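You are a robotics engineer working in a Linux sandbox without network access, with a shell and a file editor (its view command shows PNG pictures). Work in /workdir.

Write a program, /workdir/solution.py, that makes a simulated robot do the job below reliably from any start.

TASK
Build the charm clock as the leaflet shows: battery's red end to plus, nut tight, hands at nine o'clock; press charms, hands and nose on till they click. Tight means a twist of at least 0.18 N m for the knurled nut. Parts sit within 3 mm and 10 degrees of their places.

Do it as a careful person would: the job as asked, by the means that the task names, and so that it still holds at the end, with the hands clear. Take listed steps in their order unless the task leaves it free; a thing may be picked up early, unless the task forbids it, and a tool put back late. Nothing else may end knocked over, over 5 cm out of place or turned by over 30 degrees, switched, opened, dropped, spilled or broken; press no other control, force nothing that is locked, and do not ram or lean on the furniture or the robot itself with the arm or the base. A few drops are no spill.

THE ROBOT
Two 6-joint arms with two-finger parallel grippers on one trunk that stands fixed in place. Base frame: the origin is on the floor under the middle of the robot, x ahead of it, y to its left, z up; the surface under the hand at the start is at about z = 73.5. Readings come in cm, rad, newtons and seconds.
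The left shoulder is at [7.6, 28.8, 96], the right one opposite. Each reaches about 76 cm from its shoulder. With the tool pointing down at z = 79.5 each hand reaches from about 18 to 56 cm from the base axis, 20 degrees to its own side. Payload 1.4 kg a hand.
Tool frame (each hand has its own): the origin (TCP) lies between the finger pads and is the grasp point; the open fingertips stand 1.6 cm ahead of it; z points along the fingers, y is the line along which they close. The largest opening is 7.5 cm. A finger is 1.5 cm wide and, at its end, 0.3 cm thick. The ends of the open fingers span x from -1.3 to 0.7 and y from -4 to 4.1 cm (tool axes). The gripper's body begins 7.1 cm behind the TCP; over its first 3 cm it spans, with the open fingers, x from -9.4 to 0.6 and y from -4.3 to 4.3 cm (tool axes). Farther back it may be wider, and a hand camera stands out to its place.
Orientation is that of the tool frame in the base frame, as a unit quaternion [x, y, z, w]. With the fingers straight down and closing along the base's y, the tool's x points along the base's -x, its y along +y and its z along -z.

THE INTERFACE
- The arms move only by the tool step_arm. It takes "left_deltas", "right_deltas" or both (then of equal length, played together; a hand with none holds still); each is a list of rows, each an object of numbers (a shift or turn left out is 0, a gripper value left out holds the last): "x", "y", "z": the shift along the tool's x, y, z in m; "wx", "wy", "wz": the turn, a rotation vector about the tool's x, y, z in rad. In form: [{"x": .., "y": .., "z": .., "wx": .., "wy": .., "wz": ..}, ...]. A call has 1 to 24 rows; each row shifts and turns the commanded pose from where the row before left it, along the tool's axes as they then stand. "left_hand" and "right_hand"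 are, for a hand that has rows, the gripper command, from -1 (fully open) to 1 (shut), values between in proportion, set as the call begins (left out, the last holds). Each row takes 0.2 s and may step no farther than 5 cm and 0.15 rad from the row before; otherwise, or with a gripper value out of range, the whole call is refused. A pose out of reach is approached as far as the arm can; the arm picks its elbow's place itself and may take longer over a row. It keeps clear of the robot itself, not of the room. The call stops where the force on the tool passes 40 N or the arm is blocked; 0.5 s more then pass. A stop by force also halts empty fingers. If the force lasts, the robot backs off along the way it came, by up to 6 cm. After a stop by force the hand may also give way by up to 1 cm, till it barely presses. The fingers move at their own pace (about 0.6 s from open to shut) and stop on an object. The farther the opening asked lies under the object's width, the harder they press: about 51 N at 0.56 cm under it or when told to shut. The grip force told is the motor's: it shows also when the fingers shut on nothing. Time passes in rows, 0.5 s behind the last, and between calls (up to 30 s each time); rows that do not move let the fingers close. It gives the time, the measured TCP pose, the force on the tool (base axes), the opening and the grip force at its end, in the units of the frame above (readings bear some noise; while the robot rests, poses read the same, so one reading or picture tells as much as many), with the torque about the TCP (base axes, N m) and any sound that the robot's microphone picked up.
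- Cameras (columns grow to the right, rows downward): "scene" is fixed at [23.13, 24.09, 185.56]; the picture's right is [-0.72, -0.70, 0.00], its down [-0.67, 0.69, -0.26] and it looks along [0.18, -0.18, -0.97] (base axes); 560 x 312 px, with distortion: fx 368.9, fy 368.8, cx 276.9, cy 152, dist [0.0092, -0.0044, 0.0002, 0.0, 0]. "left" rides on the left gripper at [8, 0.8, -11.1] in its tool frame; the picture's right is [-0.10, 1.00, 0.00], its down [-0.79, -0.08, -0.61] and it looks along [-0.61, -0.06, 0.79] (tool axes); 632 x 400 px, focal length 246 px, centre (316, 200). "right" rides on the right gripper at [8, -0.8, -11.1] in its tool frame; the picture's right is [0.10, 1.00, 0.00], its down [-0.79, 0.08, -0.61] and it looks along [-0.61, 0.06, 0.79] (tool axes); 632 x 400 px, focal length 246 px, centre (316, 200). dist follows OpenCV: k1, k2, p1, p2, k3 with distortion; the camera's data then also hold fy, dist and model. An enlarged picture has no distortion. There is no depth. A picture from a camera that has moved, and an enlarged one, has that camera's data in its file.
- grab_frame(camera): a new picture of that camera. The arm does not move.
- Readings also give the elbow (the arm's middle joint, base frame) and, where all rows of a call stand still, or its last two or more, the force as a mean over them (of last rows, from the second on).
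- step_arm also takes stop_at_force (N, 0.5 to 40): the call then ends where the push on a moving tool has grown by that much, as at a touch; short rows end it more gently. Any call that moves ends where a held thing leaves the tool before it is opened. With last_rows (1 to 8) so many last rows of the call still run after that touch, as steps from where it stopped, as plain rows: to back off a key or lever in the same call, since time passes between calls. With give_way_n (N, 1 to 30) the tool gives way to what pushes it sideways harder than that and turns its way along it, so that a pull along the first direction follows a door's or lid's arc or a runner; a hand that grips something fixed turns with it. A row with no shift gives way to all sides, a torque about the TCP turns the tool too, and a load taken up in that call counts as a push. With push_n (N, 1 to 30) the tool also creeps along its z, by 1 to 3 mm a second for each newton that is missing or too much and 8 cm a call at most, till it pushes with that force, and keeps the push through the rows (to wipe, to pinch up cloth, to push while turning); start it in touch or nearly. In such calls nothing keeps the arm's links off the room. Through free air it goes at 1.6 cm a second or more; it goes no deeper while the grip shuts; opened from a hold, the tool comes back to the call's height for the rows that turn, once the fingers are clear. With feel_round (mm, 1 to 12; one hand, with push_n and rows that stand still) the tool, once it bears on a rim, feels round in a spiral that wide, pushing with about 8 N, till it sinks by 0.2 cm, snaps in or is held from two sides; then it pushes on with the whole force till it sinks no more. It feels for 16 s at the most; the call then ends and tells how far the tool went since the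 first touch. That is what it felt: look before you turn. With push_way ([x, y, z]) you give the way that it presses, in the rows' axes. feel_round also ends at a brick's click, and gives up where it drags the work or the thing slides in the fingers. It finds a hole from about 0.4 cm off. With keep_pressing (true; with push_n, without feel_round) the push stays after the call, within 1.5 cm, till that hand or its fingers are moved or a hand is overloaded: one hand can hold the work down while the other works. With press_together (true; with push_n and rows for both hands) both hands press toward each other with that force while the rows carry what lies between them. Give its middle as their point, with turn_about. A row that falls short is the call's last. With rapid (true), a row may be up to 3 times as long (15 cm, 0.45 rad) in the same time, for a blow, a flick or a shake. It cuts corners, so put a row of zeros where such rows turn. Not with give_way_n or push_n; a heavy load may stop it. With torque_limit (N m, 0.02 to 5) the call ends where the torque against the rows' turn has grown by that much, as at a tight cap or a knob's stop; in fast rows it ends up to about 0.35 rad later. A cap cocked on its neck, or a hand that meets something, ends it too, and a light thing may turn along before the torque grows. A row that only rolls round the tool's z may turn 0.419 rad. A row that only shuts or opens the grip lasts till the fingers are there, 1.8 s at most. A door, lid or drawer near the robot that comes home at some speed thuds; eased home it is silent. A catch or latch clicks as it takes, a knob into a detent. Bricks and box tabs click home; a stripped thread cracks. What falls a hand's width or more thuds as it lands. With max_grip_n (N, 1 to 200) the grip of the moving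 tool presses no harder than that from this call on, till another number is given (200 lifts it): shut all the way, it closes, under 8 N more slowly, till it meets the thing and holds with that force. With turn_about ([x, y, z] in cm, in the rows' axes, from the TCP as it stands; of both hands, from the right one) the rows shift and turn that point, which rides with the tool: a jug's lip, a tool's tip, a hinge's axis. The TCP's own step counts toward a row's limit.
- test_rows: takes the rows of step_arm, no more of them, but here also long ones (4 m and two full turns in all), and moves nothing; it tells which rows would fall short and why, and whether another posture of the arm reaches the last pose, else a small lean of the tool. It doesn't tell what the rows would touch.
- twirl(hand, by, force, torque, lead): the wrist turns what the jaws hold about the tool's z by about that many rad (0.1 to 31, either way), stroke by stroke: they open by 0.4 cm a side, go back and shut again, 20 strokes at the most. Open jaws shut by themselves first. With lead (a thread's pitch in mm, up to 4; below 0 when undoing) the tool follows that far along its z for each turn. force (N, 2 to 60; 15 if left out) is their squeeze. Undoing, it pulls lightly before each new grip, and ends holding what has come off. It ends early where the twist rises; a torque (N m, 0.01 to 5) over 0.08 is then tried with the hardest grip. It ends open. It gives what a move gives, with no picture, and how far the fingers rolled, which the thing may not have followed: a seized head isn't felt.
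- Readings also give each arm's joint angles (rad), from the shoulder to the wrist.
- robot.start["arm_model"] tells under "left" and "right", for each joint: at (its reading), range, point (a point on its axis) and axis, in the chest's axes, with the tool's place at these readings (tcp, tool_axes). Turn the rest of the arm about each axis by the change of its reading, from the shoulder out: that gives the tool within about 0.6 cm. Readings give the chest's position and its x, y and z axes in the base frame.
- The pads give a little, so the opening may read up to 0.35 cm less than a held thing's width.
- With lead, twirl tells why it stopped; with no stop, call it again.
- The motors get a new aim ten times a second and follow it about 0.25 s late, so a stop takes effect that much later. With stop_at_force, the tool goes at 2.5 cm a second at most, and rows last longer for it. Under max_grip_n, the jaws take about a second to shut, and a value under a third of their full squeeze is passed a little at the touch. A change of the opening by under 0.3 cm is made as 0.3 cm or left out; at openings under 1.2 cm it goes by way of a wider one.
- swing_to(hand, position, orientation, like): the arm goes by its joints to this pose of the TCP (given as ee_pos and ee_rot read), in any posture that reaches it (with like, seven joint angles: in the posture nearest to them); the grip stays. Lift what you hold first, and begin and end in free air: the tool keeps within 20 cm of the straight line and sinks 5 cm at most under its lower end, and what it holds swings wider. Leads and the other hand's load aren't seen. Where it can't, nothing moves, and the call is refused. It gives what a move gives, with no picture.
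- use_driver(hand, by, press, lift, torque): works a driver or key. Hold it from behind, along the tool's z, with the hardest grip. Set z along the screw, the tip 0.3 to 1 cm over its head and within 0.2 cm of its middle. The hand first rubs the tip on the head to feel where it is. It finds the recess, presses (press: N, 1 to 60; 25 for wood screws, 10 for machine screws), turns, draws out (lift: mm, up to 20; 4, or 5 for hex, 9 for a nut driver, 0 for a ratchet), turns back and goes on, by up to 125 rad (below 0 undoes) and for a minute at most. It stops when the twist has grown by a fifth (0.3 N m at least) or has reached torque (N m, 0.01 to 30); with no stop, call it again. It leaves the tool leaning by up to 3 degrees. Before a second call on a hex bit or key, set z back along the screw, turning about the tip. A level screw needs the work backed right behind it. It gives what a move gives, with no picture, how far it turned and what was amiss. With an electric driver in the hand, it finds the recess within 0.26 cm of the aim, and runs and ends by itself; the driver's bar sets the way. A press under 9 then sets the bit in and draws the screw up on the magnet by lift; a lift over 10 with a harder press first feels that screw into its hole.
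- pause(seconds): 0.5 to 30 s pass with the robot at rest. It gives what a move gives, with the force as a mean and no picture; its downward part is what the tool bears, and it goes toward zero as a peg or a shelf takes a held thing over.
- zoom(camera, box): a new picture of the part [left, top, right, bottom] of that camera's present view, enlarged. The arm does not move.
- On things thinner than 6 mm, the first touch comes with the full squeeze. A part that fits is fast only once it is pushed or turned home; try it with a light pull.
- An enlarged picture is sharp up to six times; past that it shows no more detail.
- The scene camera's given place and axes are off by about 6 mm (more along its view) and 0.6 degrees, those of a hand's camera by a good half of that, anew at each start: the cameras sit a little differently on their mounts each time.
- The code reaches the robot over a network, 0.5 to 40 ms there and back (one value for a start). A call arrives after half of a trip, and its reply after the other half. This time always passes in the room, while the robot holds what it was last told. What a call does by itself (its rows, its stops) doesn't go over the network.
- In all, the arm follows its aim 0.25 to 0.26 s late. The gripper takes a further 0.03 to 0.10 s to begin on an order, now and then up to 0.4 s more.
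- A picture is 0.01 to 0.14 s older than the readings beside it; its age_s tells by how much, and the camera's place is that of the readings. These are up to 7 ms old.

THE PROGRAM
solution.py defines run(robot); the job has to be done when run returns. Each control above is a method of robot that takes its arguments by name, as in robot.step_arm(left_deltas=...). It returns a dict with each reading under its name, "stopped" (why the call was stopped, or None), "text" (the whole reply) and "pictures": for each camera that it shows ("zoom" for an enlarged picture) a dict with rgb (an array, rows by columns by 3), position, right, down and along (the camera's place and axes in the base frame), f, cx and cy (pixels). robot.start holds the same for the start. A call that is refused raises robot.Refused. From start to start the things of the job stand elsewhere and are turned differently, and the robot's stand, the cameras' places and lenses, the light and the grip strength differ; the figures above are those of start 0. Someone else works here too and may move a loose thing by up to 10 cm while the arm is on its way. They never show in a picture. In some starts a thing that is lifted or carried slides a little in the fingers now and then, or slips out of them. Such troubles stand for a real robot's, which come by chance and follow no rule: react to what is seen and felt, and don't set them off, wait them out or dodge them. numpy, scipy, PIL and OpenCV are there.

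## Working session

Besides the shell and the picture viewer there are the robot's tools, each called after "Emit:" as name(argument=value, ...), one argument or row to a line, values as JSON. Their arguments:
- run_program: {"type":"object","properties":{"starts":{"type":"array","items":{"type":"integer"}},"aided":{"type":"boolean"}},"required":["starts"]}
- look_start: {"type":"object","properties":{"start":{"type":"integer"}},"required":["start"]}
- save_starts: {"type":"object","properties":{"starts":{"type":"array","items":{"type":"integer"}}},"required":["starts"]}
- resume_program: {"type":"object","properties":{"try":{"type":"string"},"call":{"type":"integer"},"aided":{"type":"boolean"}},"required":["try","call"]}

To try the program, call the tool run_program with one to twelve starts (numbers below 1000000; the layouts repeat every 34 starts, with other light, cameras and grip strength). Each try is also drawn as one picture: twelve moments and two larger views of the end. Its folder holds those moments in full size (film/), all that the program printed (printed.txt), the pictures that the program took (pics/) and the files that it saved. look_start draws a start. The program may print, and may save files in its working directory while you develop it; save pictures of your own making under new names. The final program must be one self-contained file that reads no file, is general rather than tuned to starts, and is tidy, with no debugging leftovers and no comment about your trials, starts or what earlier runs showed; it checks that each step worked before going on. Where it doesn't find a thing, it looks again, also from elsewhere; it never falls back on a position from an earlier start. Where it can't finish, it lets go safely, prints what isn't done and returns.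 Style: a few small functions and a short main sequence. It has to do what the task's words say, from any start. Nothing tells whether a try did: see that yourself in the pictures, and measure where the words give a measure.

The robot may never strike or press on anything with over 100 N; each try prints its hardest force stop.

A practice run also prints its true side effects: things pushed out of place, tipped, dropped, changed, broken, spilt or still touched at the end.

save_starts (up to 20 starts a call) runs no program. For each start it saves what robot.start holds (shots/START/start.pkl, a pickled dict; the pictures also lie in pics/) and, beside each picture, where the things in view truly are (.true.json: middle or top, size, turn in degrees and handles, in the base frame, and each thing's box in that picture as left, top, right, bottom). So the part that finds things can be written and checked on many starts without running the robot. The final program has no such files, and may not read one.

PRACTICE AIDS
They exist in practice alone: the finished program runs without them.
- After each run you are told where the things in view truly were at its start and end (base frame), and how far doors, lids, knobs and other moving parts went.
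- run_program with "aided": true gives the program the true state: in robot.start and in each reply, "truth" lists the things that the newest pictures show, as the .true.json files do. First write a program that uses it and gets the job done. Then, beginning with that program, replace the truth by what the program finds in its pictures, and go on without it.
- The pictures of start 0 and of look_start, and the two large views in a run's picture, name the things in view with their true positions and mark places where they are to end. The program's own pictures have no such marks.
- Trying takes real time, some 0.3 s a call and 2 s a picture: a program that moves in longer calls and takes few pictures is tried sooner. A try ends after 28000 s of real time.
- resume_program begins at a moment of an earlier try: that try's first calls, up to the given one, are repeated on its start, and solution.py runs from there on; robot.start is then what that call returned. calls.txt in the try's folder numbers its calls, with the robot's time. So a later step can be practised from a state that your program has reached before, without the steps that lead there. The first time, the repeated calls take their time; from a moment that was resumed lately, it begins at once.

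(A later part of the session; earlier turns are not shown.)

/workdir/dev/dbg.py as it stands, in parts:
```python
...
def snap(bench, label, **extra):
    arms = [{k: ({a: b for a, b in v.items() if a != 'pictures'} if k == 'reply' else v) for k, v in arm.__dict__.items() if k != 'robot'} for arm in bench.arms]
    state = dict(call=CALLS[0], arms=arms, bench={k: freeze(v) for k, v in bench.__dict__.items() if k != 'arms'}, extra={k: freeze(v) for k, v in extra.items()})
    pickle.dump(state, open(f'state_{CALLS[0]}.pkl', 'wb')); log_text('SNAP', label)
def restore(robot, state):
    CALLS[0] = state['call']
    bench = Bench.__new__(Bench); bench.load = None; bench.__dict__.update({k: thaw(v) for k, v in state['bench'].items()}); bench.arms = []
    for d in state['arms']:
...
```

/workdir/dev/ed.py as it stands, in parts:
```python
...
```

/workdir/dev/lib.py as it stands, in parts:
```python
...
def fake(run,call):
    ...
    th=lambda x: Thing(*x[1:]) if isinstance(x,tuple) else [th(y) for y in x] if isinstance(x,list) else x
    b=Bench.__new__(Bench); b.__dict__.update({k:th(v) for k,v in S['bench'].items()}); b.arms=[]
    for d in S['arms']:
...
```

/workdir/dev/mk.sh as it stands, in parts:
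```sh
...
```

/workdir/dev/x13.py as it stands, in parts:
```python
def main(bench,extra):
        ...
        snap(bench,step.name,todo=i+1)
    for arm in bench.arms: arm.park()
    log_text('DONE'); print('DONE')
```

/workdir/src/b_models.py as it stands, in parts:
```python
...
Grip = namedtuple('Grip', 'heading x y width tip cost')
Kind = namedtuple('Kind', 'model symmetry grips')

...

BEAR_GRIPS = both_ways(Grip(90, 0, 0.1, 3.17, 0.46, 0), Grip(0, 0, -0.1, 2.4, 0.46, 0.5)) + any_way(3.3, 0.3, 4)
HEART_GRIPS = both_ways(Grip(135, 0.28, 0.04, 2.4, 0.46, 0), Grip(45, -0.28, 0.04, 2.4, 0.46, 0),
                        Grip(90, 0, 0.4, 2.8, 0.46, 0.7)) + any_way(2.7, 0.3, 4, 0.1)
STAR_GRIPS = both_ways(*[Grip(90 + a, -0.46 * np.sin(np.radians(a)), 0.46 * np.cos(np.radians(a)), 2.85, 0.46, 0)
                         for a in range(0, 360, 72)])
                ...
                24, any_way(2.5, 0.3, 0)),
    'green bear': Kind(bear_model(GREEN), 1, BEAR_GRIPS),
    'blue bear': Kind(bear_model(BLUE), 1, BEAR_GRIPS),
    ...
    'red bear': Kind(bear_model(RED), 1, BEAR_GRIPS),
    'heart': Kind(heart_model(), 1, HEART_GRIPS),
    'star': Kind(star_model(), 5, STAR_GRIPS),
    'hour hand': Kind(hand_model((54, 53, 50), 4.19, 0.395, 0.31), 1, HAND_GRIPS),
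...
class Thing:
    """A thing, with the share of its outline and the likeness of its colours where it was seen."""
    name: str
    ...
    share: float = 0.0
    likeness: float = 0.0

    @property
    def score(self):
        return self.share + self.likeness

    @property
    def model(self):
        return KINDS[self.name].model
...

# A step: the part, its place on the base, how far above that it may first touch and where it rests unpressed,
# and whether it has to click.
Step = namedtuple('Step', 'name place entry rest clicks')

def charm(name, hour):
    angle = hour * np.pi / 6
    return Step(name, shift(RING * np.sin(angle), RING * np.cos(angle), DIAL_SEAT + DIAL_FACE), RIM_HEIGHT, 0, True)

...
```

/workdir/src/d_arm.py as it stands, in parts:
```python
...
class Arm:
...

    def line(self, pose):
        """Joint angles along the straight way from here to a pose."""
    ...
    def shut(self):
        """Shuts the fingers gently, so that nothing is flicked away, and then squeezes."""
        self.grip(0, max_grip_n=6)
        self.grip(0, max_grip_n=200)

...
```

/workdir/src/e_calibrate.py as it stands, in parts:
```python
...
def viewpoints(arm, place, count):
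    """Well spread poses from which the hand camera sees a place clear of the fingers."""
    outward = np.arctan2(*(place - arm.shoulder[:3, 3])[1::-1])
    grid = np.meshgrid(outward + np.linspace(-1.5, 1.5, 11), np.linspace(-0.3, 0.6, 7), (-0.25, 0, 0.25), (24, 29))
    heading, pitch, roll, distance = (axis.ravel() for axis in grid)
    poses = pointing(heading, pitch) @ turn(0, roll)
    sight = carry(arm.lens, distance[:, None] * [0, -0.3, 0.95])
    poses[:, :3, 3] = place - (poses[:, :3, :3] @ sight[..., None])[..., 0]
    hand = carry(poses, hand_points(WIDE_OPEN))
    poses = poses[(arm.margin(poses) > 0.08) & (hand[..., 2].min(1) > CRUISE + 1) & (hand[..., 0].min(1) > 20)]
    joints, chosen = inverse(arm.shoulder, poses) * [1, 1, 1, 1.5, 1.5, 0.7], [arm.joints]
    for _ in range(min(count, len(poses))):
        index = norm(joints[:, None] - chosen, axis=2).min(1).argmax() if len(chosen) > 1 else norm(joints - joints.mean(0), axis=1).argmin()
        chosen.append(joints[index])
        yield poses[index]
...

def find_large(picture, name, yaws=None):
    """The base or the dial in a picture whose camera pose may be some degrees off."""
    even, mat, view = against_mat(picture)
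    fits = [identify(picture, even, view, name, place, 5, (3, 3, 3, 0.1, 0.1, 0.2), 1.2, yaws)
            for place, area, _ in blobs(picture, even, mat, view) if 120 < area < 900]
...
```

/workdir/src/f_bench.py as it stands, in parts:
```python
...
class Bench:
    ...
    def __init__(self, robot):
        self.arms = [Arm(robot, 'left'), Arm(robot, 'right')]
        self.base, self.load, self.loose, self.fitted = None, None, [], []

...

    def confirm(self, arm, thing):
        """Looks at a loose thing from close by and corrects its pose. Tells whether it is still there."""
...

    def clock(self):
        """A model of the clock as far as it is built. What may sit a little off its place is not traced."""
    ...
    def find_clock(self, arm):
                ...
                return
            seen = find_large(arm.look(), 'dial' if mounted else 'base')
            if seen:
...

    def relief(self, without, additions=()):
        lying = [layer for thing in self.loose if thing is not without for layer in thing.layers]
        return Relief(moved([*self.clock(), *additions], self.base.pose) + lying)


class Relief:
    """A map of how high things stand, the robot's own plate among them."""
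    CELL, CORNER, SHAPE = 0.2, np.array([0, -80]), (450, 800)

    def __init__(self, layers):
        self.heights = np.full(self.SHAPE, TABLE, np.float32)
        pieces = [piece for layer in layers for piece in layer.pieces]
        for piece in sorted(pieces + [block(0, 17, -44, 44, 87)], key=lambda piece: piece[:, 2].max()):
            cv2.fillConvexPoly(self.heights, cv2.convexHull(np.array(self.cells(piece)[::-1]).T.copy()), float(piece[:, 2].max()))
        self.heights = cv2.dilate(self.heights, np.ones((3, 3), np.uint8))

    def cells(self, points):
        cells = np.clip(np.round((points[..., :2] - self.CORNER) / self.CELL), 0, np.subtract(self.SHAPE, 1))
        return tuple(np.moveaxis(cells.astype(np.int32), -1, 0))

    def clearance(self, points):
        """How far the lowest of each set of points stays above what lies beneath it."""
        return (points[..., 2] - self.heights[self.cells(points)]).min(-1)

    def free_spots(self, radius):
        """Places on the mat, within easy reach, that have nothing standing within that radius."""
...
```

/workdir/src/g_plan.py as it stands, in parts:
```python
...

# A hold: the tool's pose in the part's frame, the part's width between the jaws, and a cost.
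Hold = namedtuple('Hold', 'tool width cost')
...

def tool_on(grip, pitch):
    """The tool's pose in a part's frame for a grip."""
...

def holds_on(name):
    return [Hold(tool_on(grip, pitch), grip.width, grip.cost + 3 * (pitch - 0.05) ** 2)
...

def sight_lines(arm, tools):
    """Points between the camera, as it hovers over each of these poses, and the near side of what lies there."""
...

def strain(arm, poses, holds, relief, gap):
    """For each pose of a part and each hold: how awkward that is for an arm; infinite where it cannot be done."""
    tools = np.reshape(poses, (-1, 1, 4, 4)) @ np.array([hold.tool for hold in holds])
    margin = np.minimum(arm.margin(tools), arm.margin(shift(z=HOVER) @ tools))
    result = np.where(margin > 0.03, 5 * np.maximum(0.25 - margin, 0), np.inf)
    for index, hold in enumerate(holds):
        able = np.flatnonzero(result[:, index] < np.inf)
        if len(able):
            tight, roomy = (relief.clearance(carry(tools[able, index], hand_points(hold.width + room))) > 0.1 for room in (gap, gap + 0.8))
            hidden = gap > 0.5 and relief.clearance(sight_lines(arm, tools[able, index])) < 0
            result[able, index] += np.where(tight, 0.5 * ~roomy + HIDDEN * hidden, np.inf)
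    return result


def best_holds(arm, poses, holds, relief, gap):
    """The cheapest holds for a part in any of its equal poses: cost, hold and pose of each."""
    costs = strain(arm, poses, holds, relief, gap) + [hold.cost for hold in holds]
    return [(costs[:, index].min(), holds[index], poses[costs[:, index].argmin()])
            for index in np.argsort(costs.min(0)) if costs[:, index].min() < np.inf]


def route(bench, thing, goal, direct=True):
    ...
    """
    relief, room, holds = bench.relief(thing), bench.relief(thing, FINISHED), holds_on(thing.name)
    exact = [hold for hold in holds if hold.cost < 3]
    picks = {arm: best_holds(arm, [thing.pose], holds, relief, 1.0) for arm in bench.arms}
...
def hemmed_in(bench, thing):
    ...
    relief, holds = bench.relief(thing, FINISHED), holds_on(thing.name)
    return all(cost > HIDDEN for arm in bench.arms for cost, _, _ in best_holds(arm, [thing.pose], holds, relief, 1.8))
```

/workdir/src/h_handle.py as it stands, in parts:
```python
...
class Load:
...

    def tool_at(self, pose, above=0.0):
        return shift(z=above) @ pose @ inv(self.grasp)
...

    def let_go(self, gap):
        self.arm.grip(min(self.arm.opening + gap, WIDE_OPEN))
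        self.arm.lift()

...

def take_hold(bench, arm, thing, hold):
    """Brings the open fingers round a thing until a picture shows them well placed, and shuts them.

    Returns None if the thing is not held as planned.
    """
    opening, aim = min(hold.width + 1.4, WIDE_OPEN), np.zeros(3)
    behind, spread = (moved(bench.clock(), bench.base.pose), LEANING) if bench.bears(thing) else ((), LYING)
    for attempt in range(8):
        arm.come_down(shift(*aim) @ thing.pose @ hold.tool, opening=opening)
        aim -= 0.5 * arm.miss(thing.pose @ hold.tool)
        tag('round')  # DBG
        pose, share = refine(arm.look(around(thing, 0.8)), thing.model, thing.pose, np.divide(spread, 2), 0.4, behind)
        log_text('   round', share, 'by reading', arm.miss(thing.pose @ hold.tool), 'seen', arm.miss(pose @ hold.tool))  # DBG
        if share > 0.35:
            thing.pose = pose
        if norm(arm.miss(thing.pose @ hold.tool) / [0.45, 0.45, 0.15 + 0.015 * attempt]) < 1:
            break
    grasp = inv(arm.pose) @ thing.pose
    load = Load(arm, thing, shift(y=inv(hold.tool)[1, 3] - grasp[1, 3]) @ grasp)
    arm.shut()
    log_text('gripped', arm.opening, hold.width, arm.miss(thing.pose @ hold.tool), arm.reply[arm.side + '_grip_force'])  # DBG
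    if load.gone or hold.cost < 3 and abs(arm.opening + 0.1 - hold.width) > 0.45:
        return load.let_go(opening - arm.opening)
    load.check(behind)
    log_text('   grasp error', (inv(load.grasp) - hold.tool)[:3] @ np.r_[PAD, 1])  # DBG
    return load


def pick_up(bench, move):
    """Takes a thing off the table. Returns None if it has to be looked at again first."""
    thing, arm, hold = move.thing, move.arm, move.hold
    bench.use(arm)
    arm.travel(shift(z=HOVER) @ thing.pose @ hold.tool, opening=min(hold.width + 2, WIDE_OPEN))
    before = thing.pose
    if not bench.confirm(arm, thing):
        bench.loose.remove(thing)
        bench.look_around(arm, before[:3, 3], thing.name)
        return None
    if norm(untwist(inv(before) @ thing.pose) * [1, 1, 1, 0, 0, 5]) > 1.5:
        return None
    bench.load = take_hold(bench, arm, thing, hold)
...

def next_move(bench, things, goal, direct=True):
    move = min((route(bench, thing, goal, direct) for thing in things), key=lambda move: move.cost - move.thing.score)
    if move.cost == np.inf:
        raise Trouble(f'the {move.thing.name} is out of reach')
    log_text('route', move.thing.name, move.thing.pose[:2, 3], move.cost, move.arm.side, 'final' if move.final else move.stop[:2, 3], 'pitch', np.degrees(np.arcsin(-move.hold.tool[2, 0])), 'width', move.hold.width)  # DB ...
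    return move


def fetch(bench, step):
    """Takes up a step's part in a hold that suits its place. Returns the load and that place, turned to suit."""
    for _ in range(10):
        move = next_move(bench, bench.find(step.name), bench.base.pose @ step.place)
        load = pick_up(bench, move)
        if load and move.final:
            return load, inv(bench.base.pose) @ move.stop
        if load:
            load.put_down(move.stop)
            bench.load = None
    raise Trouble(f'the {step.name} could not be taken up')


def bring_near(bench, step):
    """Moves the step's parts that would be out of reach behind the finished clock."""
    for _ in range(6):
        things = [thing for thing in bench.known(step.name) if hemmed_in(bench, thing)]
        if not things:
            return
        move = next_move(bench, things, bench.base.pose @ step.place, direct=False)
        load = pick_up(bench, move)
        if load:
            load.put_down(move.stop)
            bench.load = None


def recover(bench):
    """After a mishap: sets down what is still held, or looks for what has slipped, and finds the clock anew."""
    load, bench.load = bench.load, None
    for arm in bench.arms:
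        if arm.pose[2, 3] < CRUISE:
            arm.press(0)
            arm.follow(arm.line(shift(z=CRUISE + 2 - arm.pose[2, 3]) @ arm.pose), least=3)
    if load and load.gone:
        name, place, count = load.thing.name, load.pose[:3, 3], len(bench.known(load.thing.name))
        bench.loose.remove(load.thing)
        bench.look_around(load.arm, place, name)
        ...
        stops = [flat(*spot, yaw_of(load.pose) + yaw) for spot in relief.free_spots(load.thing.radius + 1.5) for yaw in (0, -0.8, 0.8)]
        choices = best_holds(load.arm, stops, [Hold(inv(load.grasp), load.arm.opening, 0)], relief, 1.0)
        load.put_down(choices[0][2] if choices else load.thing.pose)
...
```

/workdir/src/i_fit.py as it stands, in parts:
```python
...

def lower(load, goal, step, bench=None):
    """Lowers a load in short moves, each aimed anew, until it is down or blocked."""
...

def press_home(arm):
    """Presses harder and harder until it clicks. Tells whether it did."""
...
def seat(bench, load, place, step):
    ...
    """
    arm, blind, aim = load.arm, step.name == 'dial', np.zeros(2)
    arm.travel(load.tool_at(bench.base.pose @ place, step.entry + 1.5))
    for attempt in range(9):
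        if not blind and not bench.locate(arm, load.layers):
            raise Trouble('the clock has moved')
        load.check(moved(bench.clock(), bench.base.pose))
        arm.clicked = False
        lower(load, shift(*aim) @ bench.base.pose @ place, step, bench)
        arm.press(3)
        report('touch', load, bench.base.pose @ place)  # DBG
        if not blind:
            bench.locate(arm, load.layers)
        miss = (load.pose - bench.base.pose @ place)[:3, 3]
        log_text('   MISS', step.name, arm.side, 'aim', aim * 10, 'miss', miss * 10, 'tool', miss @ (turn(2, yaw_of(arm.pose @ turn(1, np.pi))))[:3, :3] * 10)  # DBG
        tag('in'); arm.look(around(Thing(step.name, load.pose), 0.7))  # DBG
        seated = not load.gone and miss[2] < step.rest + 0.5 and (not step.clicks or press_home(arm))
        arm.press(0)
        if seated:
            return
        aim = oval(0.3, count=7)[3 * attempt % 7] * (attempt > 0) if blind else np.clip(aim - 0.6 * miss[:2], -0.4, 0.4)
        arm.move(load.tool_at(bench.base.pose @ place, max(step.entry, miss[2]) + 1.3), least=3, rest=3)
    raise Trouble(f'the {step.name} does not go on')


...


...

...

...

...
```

```bash
cd /workdir/dev; cp -r ../src ../src_029; python - <<'E'
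from ed import *
# models
sub('b_models.py',"Kind = namedtuple('Kind', 'model symmetry grips')","# A kind of part. Charms have a least height for the fingertips, which must stay above the rims on the dial.\nKind = namedtuple('Kind', 'model symmetry grips least_tip', defaults=[-1.0])")
sub('b_models.py',"0.46, 0), Grip(0, 0, -0.1, 2.4, 0.46, 0.5)","0.56, 0), Grip(0, 0, -0.1, 2.4, 0.56, 0.5)")
sub('b_models.py',"Grip(135, 0.28, 0.04, 2.4, 0.46, 0), Grip(45, -0.28, 0.04, 2.4, 0.46, 0)","Grip(135, 0.28, 0.04, 2.4, 0.56, 0), Grip(45, -0.28, 0.04, 2.4, 0.56, 0)")
sub('b_models.py',"2.8, 0.46, 0.7)","2.8, 0.56, 0.7)")
sub('b_models.py',"2.85, 0.46, 0)","2.85, 0.56, 0)")
sub('b_models.py',"1, BEAR_GRIPS)","1, BEAR_GRIPS, 0.38)",0)
sub('b_models.py',"1, HEART_GRIPS)","1, HEART_GRIPS, 0.38)")
sub('b_models.py',"5, STAR_GRIPS)","5, STAR_GRIPS, 0.38)")
sub('b_models.py',"""# A step: the part, its place on the base, how far above that it may first touch and where it rests unpressed,
# and whether it has to click.
Step = namedtuple('Step', 'name place entry rest clicks')""","""# A step: the part, its place on the base, how far above that it may first touch and where it rests unpressed,
# whether it has to click, and from how far aside it still finds its way in.
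Step = namedtuple('Step', 'name place entry rest clicks slack', defaults=[0.8])""")
sub('b_models.py',"RIM_HEIGHT, 0, True)","RIM_HEIGHT, 0, True, 0.19)")
# arm
sub('d_arm.py',"""    def line(self, pose):""","""    def relax(self, **options):
        \"\"\"Takes back the aims' lead, so that nothing jumps when the fingers move.\"\"\"
        aims = np.linspace(self.reading + self.lag + self.load, self.reading, 4)
        self.send(as_rows(forward(self.shoulder, aims)), **options)
        self.lag = self.load = np.zeros(6)

    def line(self, pose):""")
sub('d_arm.py',"""        self.grip(0, max_grip_n=6)
""","""        self.relax()
        self.grip(0, max_grip_n=6)
""")
sub('d_arm.py',"def relax(self, **options):","def relax(self):")
sub('d_arm.py',"self.send(as_rows(forward(self.shoulder, aims)), **options)","self.send(as_rows(forward(self.shoulder, aims)))")
# calibration
between('e_calibrate.py',"    outward = np.arctan2(*(place","    joints, chosen =","""    outward = np.arctan2(*(place - arm.shoulder[:3, 3])[1::-1])
    for distances in ((24, 29), (29, 35, 42)):
        grid = np.meshgrid(outward + np.linspace(-1.5, 1.5, 11), np.linspace(-0.3, 0.75, 8), (-0.25, 0, 0.25), distances)
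        heading, pitch, roll, distance = (axis.ravel() for axis in grid)
        poses = pointing(heading, pitch) @ turn(0, roll)
        sight = carry(arm.lens, distance[:, None] * [0, -0.3, 0.95])
        poses[:, :3, 3] = place - (poses[:, :3, :3] @ sight[..., None])[..., 0]
        hand = carry(poses, hand_points(WIDE_OPEN))
        poses = poses[(arm.margin(poses) > 0.08) & (hand[..., 2].min(1) > CRUISE + 1) & (hand[..., 0].min(1) > 20)]
        if len(poses) > 20:
            break
""")
sub('e_calibrate.py',"def find_large(picture, name, yaws=None):","def find_large(picture, name, yaws=None, level=0.0):")
sub('e_calibrate.py',"identify(picture, even, view, name, place, 5,","identify(picture, even, view, name, place + [0, 0, level], 5,")
sub('f_bench.py',"seen = find_large(arm.look(), 'dial' if mounted else 'base')","seen = find_large(arm.look(), 'dial' if mounted else 'base', level=DIAL_SEAT * mounted)")
E
python - <<'E'
from lib import *
for run,call,calls in (('029_start0',374,(421,427,434,440)),('029_start12',185,(231,237,244,251))):
    b=fake(run,call)
    for e in pics(loadlog(run)):
        if e['call'] in calls:
            t=find_large(picof(e),'dial',level=DIAL_SEAT)
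            print(run,e['call'],t and (t.pose[:3,3],np.degrees(yaw_of(t.pose))))
b=fake('029_start9',352)
for p in ((50.7,20),(50.7,25),(55,20),(45.7,20),(50.7,15),(50.7,-5),(45.7,0)):
    print(p,[len(list(viewpoints(a,np.r_[p,TABLE],300))) for a in b.arms])
E
```

```text
large dial [0.87]
029_start0 421 (array([42.1 , -0.9 , 76.54]), np.float64(-76.86474538048104))
large dial [0.81]
029_start0 427 (array([42.23, -1.03, 76.65]), np.float64(-76.87104687623756))
large dial [0.93]
029_start0 434 (array([42.08, -0.94, 76.63]), np.float64(-76.9183004815873))
large dial [0.89]
029_start0 440 (array([42.11, -0.95, 76.6 ]), np.float64(-76.96112372403138))
large dial [0.9]
029_start12 231 (array([44.53,  9.54, 76.6 ]), np.float64(-100.99225221390675))
large dial [0.87]
029_start12 237 (array([44.42,  9.57, 76.55]), np.float64(-100.85042428651607))
large dial [0.87]
029_start12 244 (array([44.55,  9.53, 76.63]), np.float64(-101.06779501957473))
large dial [0.92]
029_start12 251 (array([44.49,  9.49, 76.59]), np.float64(-100.98274412718521))
(50.7, 20) [51, 47]
(50.7, 25) [55, 31]
(55, 20) [36, 40]
(45.7, 20) [77, 58]
(50.7, 15) [47, 70]
(50.7, -5) [117, 41]
(45.7, 0) [40, 52]
```

```bash
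cd /workdir/dev; python - <<'E'
from ed import *
sub('e_calibrate.py',"for distances in ((24, 29), (29, 35, 42)):","for distances in ((24, 29), (24, 29, 35, 42)):")
sub('e_calibrate.py',"if len(poses) > 20:","if len(poses) > 35:")
between('f_bench.py',"    def confirm(self, arm, thing):","    def clock(self):",'''    def surroundings(self, thing):
        """What shows behind a loose thing, and how far it may lie from where it was seen."""
        return (moved(self.clock(), self.base.pose), LEANING) if self.bears(thing) else ((), LYING)

    def confirm(self, arm, thing):
        """Looks at a loose thing from close by and corrects its pose. Tells whether it is still there."""
        tag('hover')  # DBG
        picture, (behind, spread) = arm.look(around(thing, 2)), self.surroundings(thing)
        even, _, view = against_mat(picture)
        place, reach = np.r_[thing.middle[:2], thing.pose[2, 3] if behind else TABLE], 0.6 if behind or thing.radius > 9 else 0.25
        matched = identify(picture, erased(picture, even, behind), view, thing.name, place, 2, spread, reach, behind=behind)
        refitted = Thing(thing.name, *refine(picture, thing.model, thing.pose, spread, 2 * reach, behind))
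        seen = max(matched, refitted, key=lambda fit: fit.share + 0.1 * (fit is matched))
        log_text('hover', thing.name, matched.share, matched.likeness, refitted.share, (seen.middle - thing.middle), np.degrees(wrap(yaw_of(seen.pose) - yaw_of(thing.pose))), 'z', seen.pose[2, 3] - TABLE)  # DBG
        if seen.share < 0.4:
            return False
        thing.pose = min(seen.turns(), key=lambda pose: norm(pose[:3, :3] - thing.pose[:3, :3]))
        return True

''')
between('f_bench.py',"    def relief(self, without","    def cells(self",'''    def relief(self, without, additions=()):
        lying = [layer for thing in self.loose if thing is not without for layer in thing.layers]
        return Relief(moved([*self.clock(), *additions], self.base.pose), lying)


class Relief:
    """A map of how high things stand, and a second one that leaves a wide berth round the clock."""
    CELL, CORNER, SHAPE = 0.2, np.array([0, -80]), (450, 800)
    BEAM_FRONT, BEAM_LOW, BEAM_TOP = 17.2, 78.7, 86.5

    def __init__(self, clock, others):
        clock, others = self.draw(clock), self.draw(others)
        self.heights = cv2.dilate(np.maximum(clock, others), np.ones((3, 3), np.uint8))
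        self.berth = cv2.dilate(clock + (clock > TABLE), cv2.getStructuringElement(cv2.MORPH_ELLIPSE, (9, 9)))

    def draw(self, layers):
        heights = np.full(self.SHAPE, TABLE, np.float32)
        for piece in sorted((piece for layer in layers for piece in layer.pieces), key=lambda piece: piece[:, 2].max()):
            cv2.fillConvexPoly(heights, cv2.convexHull(np.array(self.cells(piece)[::-1]).T.copy()), float(piece[:, 2].max()))
        return heights

''')
between('f_bench.py',"    def clearance(self, points):","    def free_spots",'''    def clears(self, points, heights):
        """Whether each set of points stays above a map, and off the beam that carries the arms."""
        beam = (points[..., 0] < self.BEAM_FRONT) & (points[..., 2] > self.BEAM_LOW)
        return (points[..., 2] > np.maximum(heights[self.cells(points)] + 0.1, self.BEAM_TOP * beam)).all(-1)

''')
# plan
between('g_plan.py',"# A hold:","def tool_on",'''# A hold: the tool's pose in the part's frame, the part's width between the jaws, a cost, and whether it serves for fitting.
Hold = namedtuple('Hold', 'tool width cost exact')
# A move: with which arm and hold to take a thing, where to bring it, and whether that is its place on the clock.
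Move = namedtuple('Move', 'cost thing arm hold stop final')
DETOUR, CRAMPED = 1.0, 20


''')
between('g_plan.py',"def holds_on","def sight_lines",'''def holds_on(thing):
    """All holds on a thing. Those near one that has failed on it cost more."""
    holds = []
    for pitch in np.radians([*range(-30, 50, 6), 51, 54]):
        for grip in KINDS[thing.name].grips:
            tool = tool_on(grip, pitch)
            failures = sum(norm((tool - other)[:3, :3]) < 0.5 for other in thing.failed)
            holds.append(Hold(tool, grip.width, grip.cost + 3 * (pitch - 0.05) ** 2 + 0.7 * failures, grip.cost < 3))
    return holds


''')
between('g_plan.py',"def strain","def best_holds",'''def strain(arm, poses, holds, relief, gap):
    """For each pose of a part and each hold: how awkward that is for an arm; infinite where it cannot be done.

    The gap is what the fingers need to open. With a wide one the part is on the table, and the clock must be well away.
    """
    tools = np.reshape(poses, (-1, 1, 4, 4)) @ np.array([hold.tool for hold in holds])
    margin = np.minimum(arm.margin(tools), arm.margin(shift(z=HOVER) @ tools))
    result = np.where(margin > 0.03, 5 * np.maximum(0.25 - margin, 0), np.inf)
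    for index, hold in enumerate(holds):
        able = np.flatnonzero(result[:, index] < np.inf)
        if len(able):
            narrow, wide = (carry(tools[able, index], hand_points(hold.width + room)) for room in (gap, gap + 0.8))
            cost = 0.5 * ~relief.clears(wide, relief.heights)
            if gap > 0.5:
                cost += CRAMPED * ~relief.clears(wide, relief.berth)
                cost += CRAMPED * ~relief.clears(sight_lines(arm, tools[able, index]), relief.heights)
            result[able, index] += np.where(relief.clears(narrow, relief.heights), cost, np.inf)
    return result


''')
sub('g_plan.py',"holds_on(thing.name)","holds_on(thing)",0)
sub('g_plan.py',"if hold.cost < 3]","if hold.exact]")
sub('g_plan.py',"cost > HIDDEN for arm in bench.arms for cost, _, _ in best_holds(arm, [thing.pose], holds, relief, 1.8))","cost > CRAMPED for arm in bench.arms for cost, _, _ in best_holds(arm, [thing.pose], holds, relief, 1.4))")
sub('b_models.py',"""    likeness: float = 0.0
""","""    likeness: float = 0.0
    failed: tuple = ()
""")
sub('b_models.py','''"""A thing, with the share of its outline and the likeness of its colours where it was seen."""''','''"""A thing: the share of its outline and the likeness of its colours where it was seen, and the holds that failed on it."""''')
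E
cat > hem.py <<'E'
from lib import *
BASE={0:(45.7,0),1:(50.7,10),3:(45.7,10),4:(45.7,5),5:(50.7,5),6:(45.7,5),7:(45.7,15),8:(45.7,0),9:(50.7,5),10:(45.7,10),12:(45.7,10)}
import os
for run in sys.argv[1:]:
    call=min(int(f.split('_')[-1][:-4]) for f in glob.glob(f'/workdir/runs/{run}/state_*.pkl'))
    b=fake(run,call); t0=time.time(); out=[]
    for t in b.loose:
        if t.name in('dial','battery'): continue
        if hemmed_in(b,t):
            st=[s for s in STEPS if s.name==t.name][0]; m=route(b,t,b.base.pose@st.place,False)
            out.append(f'{t.name}{t.pose[:2,3].round(0)} {m.cost:.1f}')
    print(run,b.base.pose[:2,3],out,round(time.time()-t0))
E
python hem.py 029_start{0,1,4,5,6,7,8,9,10,11,12}
```

```text
029_start0 [45.72 -0.19] [] 5
029_start1 [50.8  9.9] ['nose[65.  2.] 2.0'] 6
029_start4 [45.99  4.99] ['hour hand[47. -7.] 3.7'] 7
029_start5 [50.84  4.89] ['nose[64. -6.] 1.9', 'nut[64.  6.] 1.8'] 7
029_start6 [45.91  4.91] [] 4
029_start7 [45.89 15.15] [] 5
029_start8 [46.21 -0.01] [] 5
029_start9 [51.06  4.71] ['nut[64. -1.] 2.3'] 6
029_start10 [45.94  9.94] ['green bear[62.  6.] 1.9'] 5
029_start11 [45.37 -0.22] ['star[ 17. -15.] 11.3', 'nut[62. -2.] 2.0'] 6
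029_start12 [45.86  9.98] [] 4
```

```bash
cd /workdir/dev; python - <<'E'
from ed import *
sub('b_models.py',"    failed: tuple = ()\n","")
sub('b_models.py','''"""A thing: the share of its outline and the likeness of its colours where it was seen, and the holds that failed on it."""''','''"""A thing, with the share of its outline and the likeness of its colours where it was seen."""''')
between('g_plan.py',"def holds_on","def sight_lines",'''def holds_on(name, tried=()):
    """All holds on a kind of part. Those near one that was tried before cost more."""
    holds = []
    for pitch in np.radians([*range(-42, 50, 6), 51, 54]):
        for grip in KINDS[name].grips:
            tool = tool_on(grip, pitch)
            repeats = sum(norm((tool - other.tool)[:3, :3]) < 0.5 for other in tried)
            holds.append(Hold(tool, grip.width, grip.cost + 3 * (pitch - 0.05) ** 2 + 0.5 * max(repeats - 1, 0), grip.cost < 3))
    return holds


''')
sub('g_plan.py',"FINISHED), holds_on(thing)\n    exact","FINISHED), holds_on(thing.name, bench.tried)\n    exact")
sub('g_plan.py',"holds_on(thing)","holds_on(thing.name)")
sub('f_bench.py',"self.base, self.load, self.loose, self.fitted = None, None, [], []","self.base, self.load, self.loose, self.fitted, self.tried = None, None, [], [], []")
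sub('/workdir/dev/lib.py',"b=Bench.__new__(Bench);","b=Bench.__new__(Bench); b.tried=[];")
sub('/workdir/dev/dbg.py',"bench.load = None; bench.__dict__","bench.load = None; bench.tried = []; bench.__dict__")
sub('/workdir/dev/dbg.py',"if k != 'arms'}, extra","if k not in ('arms', 'tried')}, extra")

between('h_handle.py',"def take_hold","def next_move",'''def take_hold(bench, arm, thing, hold):
    """Brings the open fingers round a thing until a picture shows them well placed, and shuts them.

    Returns None if the thing is not held as planned.
    """
    opening, aim = min(hold.width + 1.4, WIDE_OPEN), np.zeros(3)
    behind, spread = bench.surroundings(thing)
    for attempt in range(7):
        arm.come_down(shift(*aim) @ thing.pose @ hold.tool, opening=opening)
        aim -= 0.4 * np.clip(arm.miss(thing.pose @ hold.tool), -0.3, 0.3)
        tag('round')  # DBG
        pose, share = refine(arm.look(around(thing, 0.8)), thing.model, thing.pose, np.divide(spread, 2), 0.4, behind)
        log_text('   round', share, 'by reading', arm.miss(thing.pose @ hold.tool), 'seen', arm.miss(pose @ hold.tool))  # DBG
        if share > 0.35:
            thing.pose = pose
        miss = norm(arm.miss(thing.pose @ hold.tool) / [0.5, 0.5, 0.14 + 0.015 * attempt])
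        if miss < 1:
            break
        arm.lift()
        if miss > 5 or attempt == 6:
            return None
    grasp = inv(arm.pose) @ thing.pose
    load = Load(arm, thing, shift(y=inv(hold.tool)[1, 3] - grasp[1, 3]) @ grasp)
    arm.shut()
    log_text('gripped', arm.opening, hold.width, arm.miss(thing.pose @ hold.tool), arm.reply[arm.side + '_grip_force'])  # DBG
    if not load.gone and (not hold.exact or abs(arm.opening + 0.1 - hold.width) < 0.45):
        load.check(behind)
        log_text('   grasp error', (inv(load.grasp) - hold.tool)[:3] @ np.r_[PAD, 1], 'tips', load.tips)  # DBG
        if not hold.exact or load.tips > KINDS[thing.name].least_tip:
            return load
    return load.let_go(opening - arm.opening)


def pick_up(bench, move):
    """Takes a thing off the table. Returns None if it has to be looked at again first."""
    thing, arm, hold = move.thing, move.arm, move.hold
    bench.tried.append(hold)
    bench.use(arm)
    arm.travel(shift(z=HOVER) @ thing.pose @ hold.tool, opening=min(hold.width + 2, WIDE_OPEN))
    before = thing.pose
    if not bench.confirm(arm, thing):
        bench.loose.remove(thing)
        bench.look_around(arm, before[:3, 3], thing.name)
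        return None
    if norm(untwist(inv(before) @ thing.pose) * [1, 1, 1, 0, 0, 5]) > 1.5:
        return None
    bench.load = take_hold(bench, arm, thing, hold)
    if bench.load:
        arm.lift()
    return bench.load


''')
sub('h_handle.py',"""    def tool_at(self""","""    @property
    def tips(self):
        \"\"\"The fingertips' height above the thing's underside.\"\"\"
        return carry(inv(self.grasp), hand_points(0))[:, 2].min()

    def tool_at(self""")
sub('h_handle.py',"""    def let_go(self, gap):
""","""    def let_go(self, gap):
        self.arm.relax()
""")
sub('h_handle.py',"load.arm.opening, 0)]","load.arm.opening, 0, False)]")
between('h_handle.py',"def next_move","def recover",'''def next_move(bench, things, goal, direct=True):
    move = min((route(bench, thing, goal, direct) for thing in things), key=lambda move: move.cost - move.thing.score)
    if move.arm: log_text('route', move.thing.name, move.thing.pose[:2, 3], move.cost, move.arm.side, 'final' if move.final else move.stop[:2, 3], 'pitch', np.degrees(np.arcsin(-move.hold.tool[2, 0])), 'width', move.hold.width)  # DBG
    return move if move.cost < np.inf else None


def fetch(bench, step):
    """Takes up a step's part in a hold that suits its place. Returns the load and that place, turned to suit."""
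    for _ in range(10):
        things = bench.find(step.name)
        move = next_move(bench, things, bench.base.pose @ step.place)
        if not move:
            bench.loose = [thing for thing in bench.loose if thing not in things]
            raise Trouble(f'the {step.name} is out of reach')
        load = pick_up(bench, move)
        if load and move.final:
            return load, inv(bench.base.pose) @ move.stop
        if load:
            load.put_down(move.stop)
            bench.load = None
    raise Trouble(f'the {step.name} could not be taken up')


def bring_near(bench, step):
    """Moves the step's parts that would be hard to get at beside the finished clock."""
    for _ in range(6):
        things = [thing for thing in bench.known(step.name) if hemmed_in(bench, thing)]
        move = things and next_move(bench, things, bench.base.pose @ step.place, direct=False)
        if not move:
            return
        load = pick_up(bench, move)
        if load:
            load.put_down(move.stop)
            bench.load = None


''')

between('i_fit.py',"def lower(","def press_home",'''def lower(load, goal, step):
    """Lowers a load in short moves, each aimed anew, until it is down or blocked."""
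    arm = load.arm
    arm.move(load.tool_at(goal, step.entry + 0.4), least=4)
    report('near', load, goal)  # DBG
    stalls = 0
    for _ in range(16):
        height = load.height(goal)
        arm.follow(arm.line(load.tool_at(goal, max(height - 0.7, step.rest - 0.35))), 0, least=5)
        report('down', load, goal)  # DBG
        stalls = stalls + 1 if load.height(goal) > height - 0.2 else 0
        if load.gone or load.height(goal) < step.rest + 0.1 or stalls == 2:
            return


''')
between('i_fit.py',"    arm, blind, aim = load.arm","def screw",'''    arm, blind, aim = load.arm, step.name == 'dial', np.zeros(2)
    arm.travel(load.tool_at(bench.base.pose @ place, step.entry + 1.5))
    for attempt in range(9):
        if not blind and not bench.locate(arm, load.layers):
            raise Trouble('the clock has moved')
        load.check(moved(bench.clock(), bench.base.pose))
        if load.tips < KINDS[step.name].least_tip - 0.02 * max(6 - attempt, 0):
            raise Trouble(f'the {step.name} has slid too deep between the fingers')
        arm.clicked = False
        lower(load, shift(*aim) @ bench.base.pose @ place, step)
        arm.press(3)
        report('touch', load, bench.base.pose @ place)  # DBG
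        if not blind:
            bench.locate(arm, load.layers)
        miss = (load.pose - bench.base.pose @ place)[:3, 3]
        log_text('   MISS', step.name, arm.side, 'aim', aim * 10, 'miss', miss * 10, 'tips', load.tips)  # DBG
        entered = not load.gone and miss[2] < step.rest + 0.5 and norm(miss[:2]) < step.slack
        seated = arm.clicked or entered and (not step.clicks or press_home(arm))
        arm.press(0)
        if seated:
            return
        arm.lift(max(step.entry - miss[2], 0) + 4.5)
        arm.move(load.tool_at(bench.base.pose @ place, max(step.entry, miss[2]) + 1.5), least=2, rest=2)
        aim = oval(0.3, count=7)[3 * attempt % 7] * (attempt > 0) if blind else aim - 0.5 * np.clip(miss[:2], -0.2, 0.2)
    raise Trouble(f'the {step.name} does not go on')


def nut_strokes(bench):
    """The arm with the best stroke round the shaft, and its tool's poses relative to the nut's seat."""
    axis, choices = bench.base.pose @ shift(z=DIAL_SEAT + MUZZLE_TOP), []
    for arm in bench.arms:
        outward = np.arctan2(*(axis - arm.shoulder)[1::-1, 3])
        for pitch in np.arange(0.1, 0.7, 0.05):
            tools = np.array([tool_on(Grip(heading, 0, 0, 0, 0.3, 0), pitch) for heading in outward + np.arange(2, -2, -0.06)])
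            able = arm.margin(shift(*axis[:3, 3]) @ tools) > 0.1
            runs, _ = ndimage.label(able)
            tools = tools[able & (runs == np.bincount(runs[able], minlength=1).argmax())]
            choices.append((min(len(tools), 45) - 40 * pitch + 20 * (len(tools) > 12), arm, tools))
    return max(choices, key=lambda choice: choice[0])[1:]


''')
sub('i_fit.py',"for stroke in range(24):","for stroke in range(1000 // len(tools)):")
sub('i_fit.py',"""            arm.press(0)
        arm.grip(4.2)
        if slow is None:
            return arm.lift()
""","""        arm.relax()
        arm.grip(4.2)
        if slow is None:
            arm.lift()
            return bench.locate(arm, reach=1.2) or bench.find_clock(arm)
""")
sub('i_fit.py',"""    load.let_go(0.8)
    bench.locate(load.arm, reach=1.2)
""","""    load.let_go(0.8)
    bench.locate(load.arm, reach=1.2)
""")
sub('i_fit.py',"""    for attempt in range(4):
        try:""","""    bench.tried = []
    for attempt in range(4):
        try:""")
E
cat > ns.py <<'E'
from lib import *
for run,call in (('029_start9',352),('029_start0',162)):
  b=fake(run,call)
  for p in ((45.7,0),(45.7,10),(45.7,20),(50.7,0),(50.7,5),(50.7,10),(50.7,20),(55.7,0)):
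    b.base.pose=flat(*p,TABLE,-np.pi/2); a,t=nut_strokes(b); print(p,a.side,len(t),np.degrees(np.arcsin(-(turn(2,-yaw_of(t[0]@turn(1,np.pi)))@t[0])[2,0])).round(),end='; ')
  print()
b=fake('029_start11',84); t=min(b.known('star'),key=lambda t:t.pose[0,3]); m=route(b,t,b.base.pose@STEPS[11].place,False); P=t.pose@m.hold.tool; print(m.cost,m.arm.side,P[:3,:3],carry(P,m.arm.lens[:3,3]))
E
python ns.py
```

```text
(45.7, 0) left 64 9.0; (45.7, 10) left 64 6.0; (45.7, 20) left 64 6.0; (50.7, 0) right 38 26.0; (50.7, 5) left 44 17.0; (50.7, 10) left 64 9.0; (50.7, 20) left 64 6.0; (55.7, 0) right 31 37.0; 
(45.7, 0) left 65 6.0; (45.7, 10) left 65 6.0; (45.7, 20) left 65 6.0; (50.7, 0) left 49 11.0; (50.7, 5) left 65 6.0; (50.7, 10) left 65 6.0; (50.7, 20) left 65 6.0; (55.7, 0) left 34 29.0; 
11.270055094029436 right [[-0.95 -0.02 -0.31]
 [-0.02  1.   -0.01]
 [ 0.31 -0.   -0.95]] [ 13.11 -15.64  89.09]
```

```bash
cd /workdir/dev; python - <<'E'
from ed import *
between('f_bench.py',"    def clears(self","    def free_spots",'''    def blocked(self, points, heights):
        """For each set of points: the share that lies below a map, or in the beam that carries the arms."""
        beam = (points[..., 0] < self.BEAM_FRONT) & (points[..., 2] > self.BEAM_LOW)
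        return (points[..., 2] < np.maximum(heights[self.cells(points)] + 0.1, self.BEAM_TOP * beam)).mean(-1)

''')
between('g_plan.py',"            cost = 0.5 * ~","    return result",'''            cost = 0.5 * (relief.blocked(wide, relief.heights) > 0)
            if gap > 0.5:
                share = relief.blocked(wide, relief.berth) + relief.blocked(sight_lines(arm, tools[able, index]), relief.heights)
                cost += CRAMPED * ((share > 0) + 3 * share)
            result[able, index] += np.where(relief.blocked(narrow, relief.heights) > 0, np.inf, cost)
''')
E
python ns.py | tail -3; cat x13.py | head -3; sed -i 's/for arm in bench.arms: arm.park()/for arm in bench.arms: arm.park()/' x13.py; cd ..; dev/mk.sh dev/x13.py
```

```text
14.490860573840523 right [[-0.61  0.57 -0.55]
 [ 0.43  0.82  0.38]
 [ 0.67 -0.   -0.74]] [ 19.35 -17.22  89.49]
def main(bench,extra):
    if extra is None:
        bench.set_up(); snap(bench,'setup',todo=0)
```

```bash
cd /workdir/dev; cat > nz.py <<'E'
from lib import *
for run in sys.argv[1:]:
    txt=open(f'/workdir/runs/{run}/text.txt').read()
    lo=int(re.search(r'\[(\d+)\] nut grip',txt)[1])-8; hi=int(re.search(r'\[(\d+)\] SNAP nut',txt)[1])
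    b=fake(run,hi); out=[]
    for e in pics(loadlog(run),'clock'):
        if lo<e['call']<=hi:
            p=picof(e); pose,sh=refine(p,b.clock(),flat(*b.base.pose[:2,3],TABLE,yaw_of(b.base.pose)),(0.6,0.6,0.25,0.01,0.01,0.06),1.2,start=b.base.pose)
            seat=pose@STEPS[2].place
            dial=moved(b.fitted[1].layers,pose)
            q,s=refine(p,KINDS['nut'].model,seat@shift(z=0.2),(0.05,0.05,0.5,0.005,0.005,0.01),0.4,dial,moved(shaft_model(5.9),pose)+p.fingers)
            tz=[t['foot_top_z'][0]-78.25 for t in e['truth'] or [] if 'nut' in t['name']]
            out.append(f"{(inv(seat)@q)[2,3]:.2f}({s:.1f}|{tz[0] if tz else -9:.2f})")
    print(run,*out)
E
python nz.py 029_start{0,1,4,5,6,7,8,10}
```

```text
029_start0 0.27(0.6|0.55) 0.13(0.4|0.55) 0.10(0.4|0.45) 0.36(0.4|0.45) 0.31(0.5|0.35) 0.29(0.5|0.35) 0.22(0.5|0.25) 0.19(0.4|0.25) 0.12(0.6|0.15) 0.06(0.5|0.15) 0.00(0.5|0.05)
029_start1 0.46(0.7|0.55) 0.25(0.5|0.55) 0.43(0.8|0.45) 0.37(0.6|0.45) 0.32(0.7|0.35) 0.29(0.9|0.35) 0.20(0.8|0.25) 0.15(0.8|0.25) 0.08(0.7|0.15) 0.05(0.8|0.15) -0.01(0.8|0.05) -0.06(0.8|0.05)
029_start4 0.53(0.9|0.55) 0.46(0.7|0.55) 0.44(0.6|0.45) 0.39(0.6|0.45) 0.28(0.7|0.35) 0.22(0.8|0.35) 0.17(0.7|0.25) 0.13(0.8|0.25) 0.06(0.8|0.15) 0.02(0.8|0.15) -0.04(0.8|0.05)
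029_start5 0.44(0.9|0.55) 0.44(0.9|0.55) 0.41(0.9|0.45) 0.36(0.9|0.45) 0.30(0.9|0.35) 0.25(0.8|0.35) 0.20(0.8|0.25) 0.15(0.8|0.25) 0.10(0.8|0.15) 0.05(0.8|0.15) -0.00(0.8|0.05) -0.06(0.8|0.05)
029_start6 0.37(0.8|0.55) 0.31(0.5|0.55) 0.25(0.4|0.45) 0.42(0.6|0.45) 0.39(0.7|0.35) 0.34(0.8|0.35) 0.29(0.8|0.25) 0.24(0.7|0.25) 0.20(0.7|0.15) 0.14(0.7|0.15) 0.08(0.8|0.05) 0.04(0.8|0.05)
029_start7 0.24(0.6|0.55) 0.53(0.9|0.55) 0.41(0.8|0.45) 0.36(0.9|0.45) 0.32(0.9|0.35) 0.26(0.9|0.35) 0.22(0.8|0.25) 0.16(0.8|0.25) 0.10(0.8|0.15) 0.06(0.8|0.15) 0.00(0.8|0.05)
029_start8 0.39(0.6|0.55) 0.11(0.4|0.55) 0.09(0.3|0.45) 0.32(0.6|0.45) 0.27(0.7|0.35) 0.21(0.6|0.35) 0.14(0.7|0.25) 0.11(0.7|0.25) 0.05(0.8|0.15) -0.01(0.7|0.15) -0.05(0.8|0.05) -0.08(0.8|0.05)
029_start10 0.19(0.5|0.55) 0.25(0.5|0.55) 0.48(0.8|0.45) 0.43(0.7|0.45) 0.36(0.8|0.35) 0.32(0.8|0.35) 0.27(0.8|0.25) 0.23(0.7|0.25) 0.18(0.8|0.15) 0.09(0.7|0.15) 0.06(0.7|0.05)
```

```bash
cd /workdir/dev; python - <<'E'
from ed import *
between('h_handle.py',"def recover(bench):",None,'''def set_aside(bench):
    """Raises the hands, and sets down on a free spot what one of them still holds."""
    for arm in bench.arms:
        if arm.pose[2, 3] < CRUISE:
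            arm.relax()
            arm.follow(arm.line(shift(z=CRUISE + 2 - arm.pose[2, 3]) @ arm.pose), least=3)
    load = bench.load
    if load and not load.gone:
        relief = bench.relief(load.thing, FINISHED)
        stops = [flat(*spot, yaw_of(load.pose) + yaw) for spot in relief.free_spots(load.thing.radius + 1.5) for yaw in (0, -0.8, 0.8)]
        choices = best_holds(load.arm, stops, [Hold(inv(load.grasp), load.arm.opening, 0, False)], relief, 1.0)
        load.put_down(choices[0][2] if choices else load.thing.pose)
        bench.load = None


def recover(bench):
    """After a mishap: frees the hands, looks for what has slipped, and finds the clock anew."""
    set_aside(bench)
    load, bench.load = bench.load, None
    if load:
        name, place, count = load.thing.name, load.pose[:3, 3], len(bench.known(load.thing.name))
        bench.loose.remove(load.thing)
        bench.look_around(load.arm, place, name)
        if len(bench.known(name)) < count and name != 'dial':
            bench.look_on_clock(load.arm, name)
    if not any(map(bench.bears, bench.known('dial'))):
        bench.find_clock(bench.arms[0])


''')
sub('i_fit.py',"""def tighten(bench):""",'''def nut_gap(bench, arm):
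    """How far the camera sees the nut above its seat."""
    if not bench.locate(arm, reach=1.2):
        raise Trouble('the clock has moved')
    dial, nut = (Thing(thing.name, bench.base.pose @ thing.pose) for thing in bench.fitted[1:3])
    tag('nut')  # DBG
    picture = arm.look(around(nut, 1.5))
    pose, _ = refine(picture, nut.model, nut.pose, (0.05, 0.05, 0.5, 0.005, 0.005, 0.01), 0.4, dial.layers,
                     moved(shaft_model(5.9), bench.base.pose) + picture.fingers)
    log_text('nut gap', (pose - nut.pose)[2, 3], _)  # DBG
    return (pose - nut.pose)[2, 3]


def tighten(bench):''')
sub('i_fit.py',"""            return bench.locate(arm, reach=1.2) or bench.find_clock(arm)
""","""            if nut_gap(bench, arm) > 0.25:
                raise Trouble('the nut has stuck above its seat')
            return
""")
between('i_fit.py',"def persist(",None,"")
open('/workdir/src/j_main.py','w').write('''# ---------------------------------------------------------------- the job

def persist(bench, action, *arguments):
    """Does something, and after a mishap sorts things out and tries again."""
    bench.tried = []
    for attempt in range(6):
        try:
            if attempt:
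                recover(bench)
            return action(bench, *arguments)
        except Trouble as trouble:
            log_text('TROUBLE', trouble)  # DBG
            if attempt == 5:
                raise


def build(bench):
    if not bench.base:  # DBG
        prepare(bench); snap(bench, 'near')  # DBG
    for step in STEPS[len(bench.fitted):]:
        log_text('STEP', len(bench.fitted), step.name)  # DBG
        persist(bench, fit, step)
        if step.name == 'nut':
            persist(bench, tighten)
        snap(bench, step.name)  # DBG
    log_text('DONE'); print('DONE')  # DBG


def prepare(bench):
    bench.set_up()
    snap(bench, 'setup'); log_text('LOOSE', sorted(t.name for t in bench.loose))  # DBG
    for step in STEPS[2:]:
        persist(bench, bring_near, step)


def withdraw(bench):
    """Lets go of what is held and takes both hands out of the way."""
    set_aside(bench)
    for arm in bench.arms:
        arm.park()


''')
open('/workdir/dev/x13.py','w').write('''def main(bench,extra):
    try:
        build(bench)
    finally:
        withdraw(bench)
''')
E
cd ..; dev/mk.sh dev/x13.py; python -m pyflakes solution.py 2>/dev/null | head; sed -n '/^def tighten/,/^def fit/p' src/i_fit.py
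```

```text
def tighten(bench):
    """Screws the nut down stroke by stroke until the twist shows that it is tight."""
    arm, tools = nut_strokes(bench)
    bench.use(arm)
    slow = 0
    for stroke in range(1000 // len(tools)):
        axis = shift(*carry(bench.base.pose, [0, 0, DIAL_SEAT + MUZZLE_TOP]))
        if stroke:
            back = norm(tools[:, :3, :3] - arm.pose[:3, :3], axis=(1, 2)).argmin()
            arm.follow(list(inverse(arm.shoulder, shift(z=1.2) @ axis @ tools[back::-1][::-2][::-1])))
        else:
            arm.travel(shift(z=1.2) @ axis @ tools[0], opening=4.2)
        if not bench.locate(arm, reach=1.2):
            raise Trouble('the clock has moved')
        axis = shift(*carry(bench.base.pose, [0, 0, DIAL_SEAT + MUZZLE_TOP]))
        for _ in range(3):
            arm.come_down(axis @ tools[0])
            if norm(arm.miss(axis @ tools[0]) / [0.5, 0.5, 0.3]) < 1:
                break
        arm.grip(0)
        if abs(arm.opening - 2.45) < 0.25:
            level = shift(z=(arm.pose - axis @ tools[0])[2, 3])
            log_text('nut grip', arm.opening, (arm.pose - axis @ tools[0])[:3, 3])  # DBG
            arm.press(NUT_PUSH)
            slow = screw(arm, level @ axis @ tools, slow)
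        arm.relax()
        arm.grip(4.2)
        if slow is None:
            arm.lift()
            if nut_gap(bench, arm) > 0.25:
                raise Trouble('the nut has stuck above its seat')
            return
    raise Trouble('the nut does not get tight')


def fit(bench, step):
```

```bash
cd /workdir; sed -i 's|1000 // len(tools)|1500 // len(tools)|' src/i_fit.py; dev/mk.sh dev/x13.py
```

```text
(no output)
```

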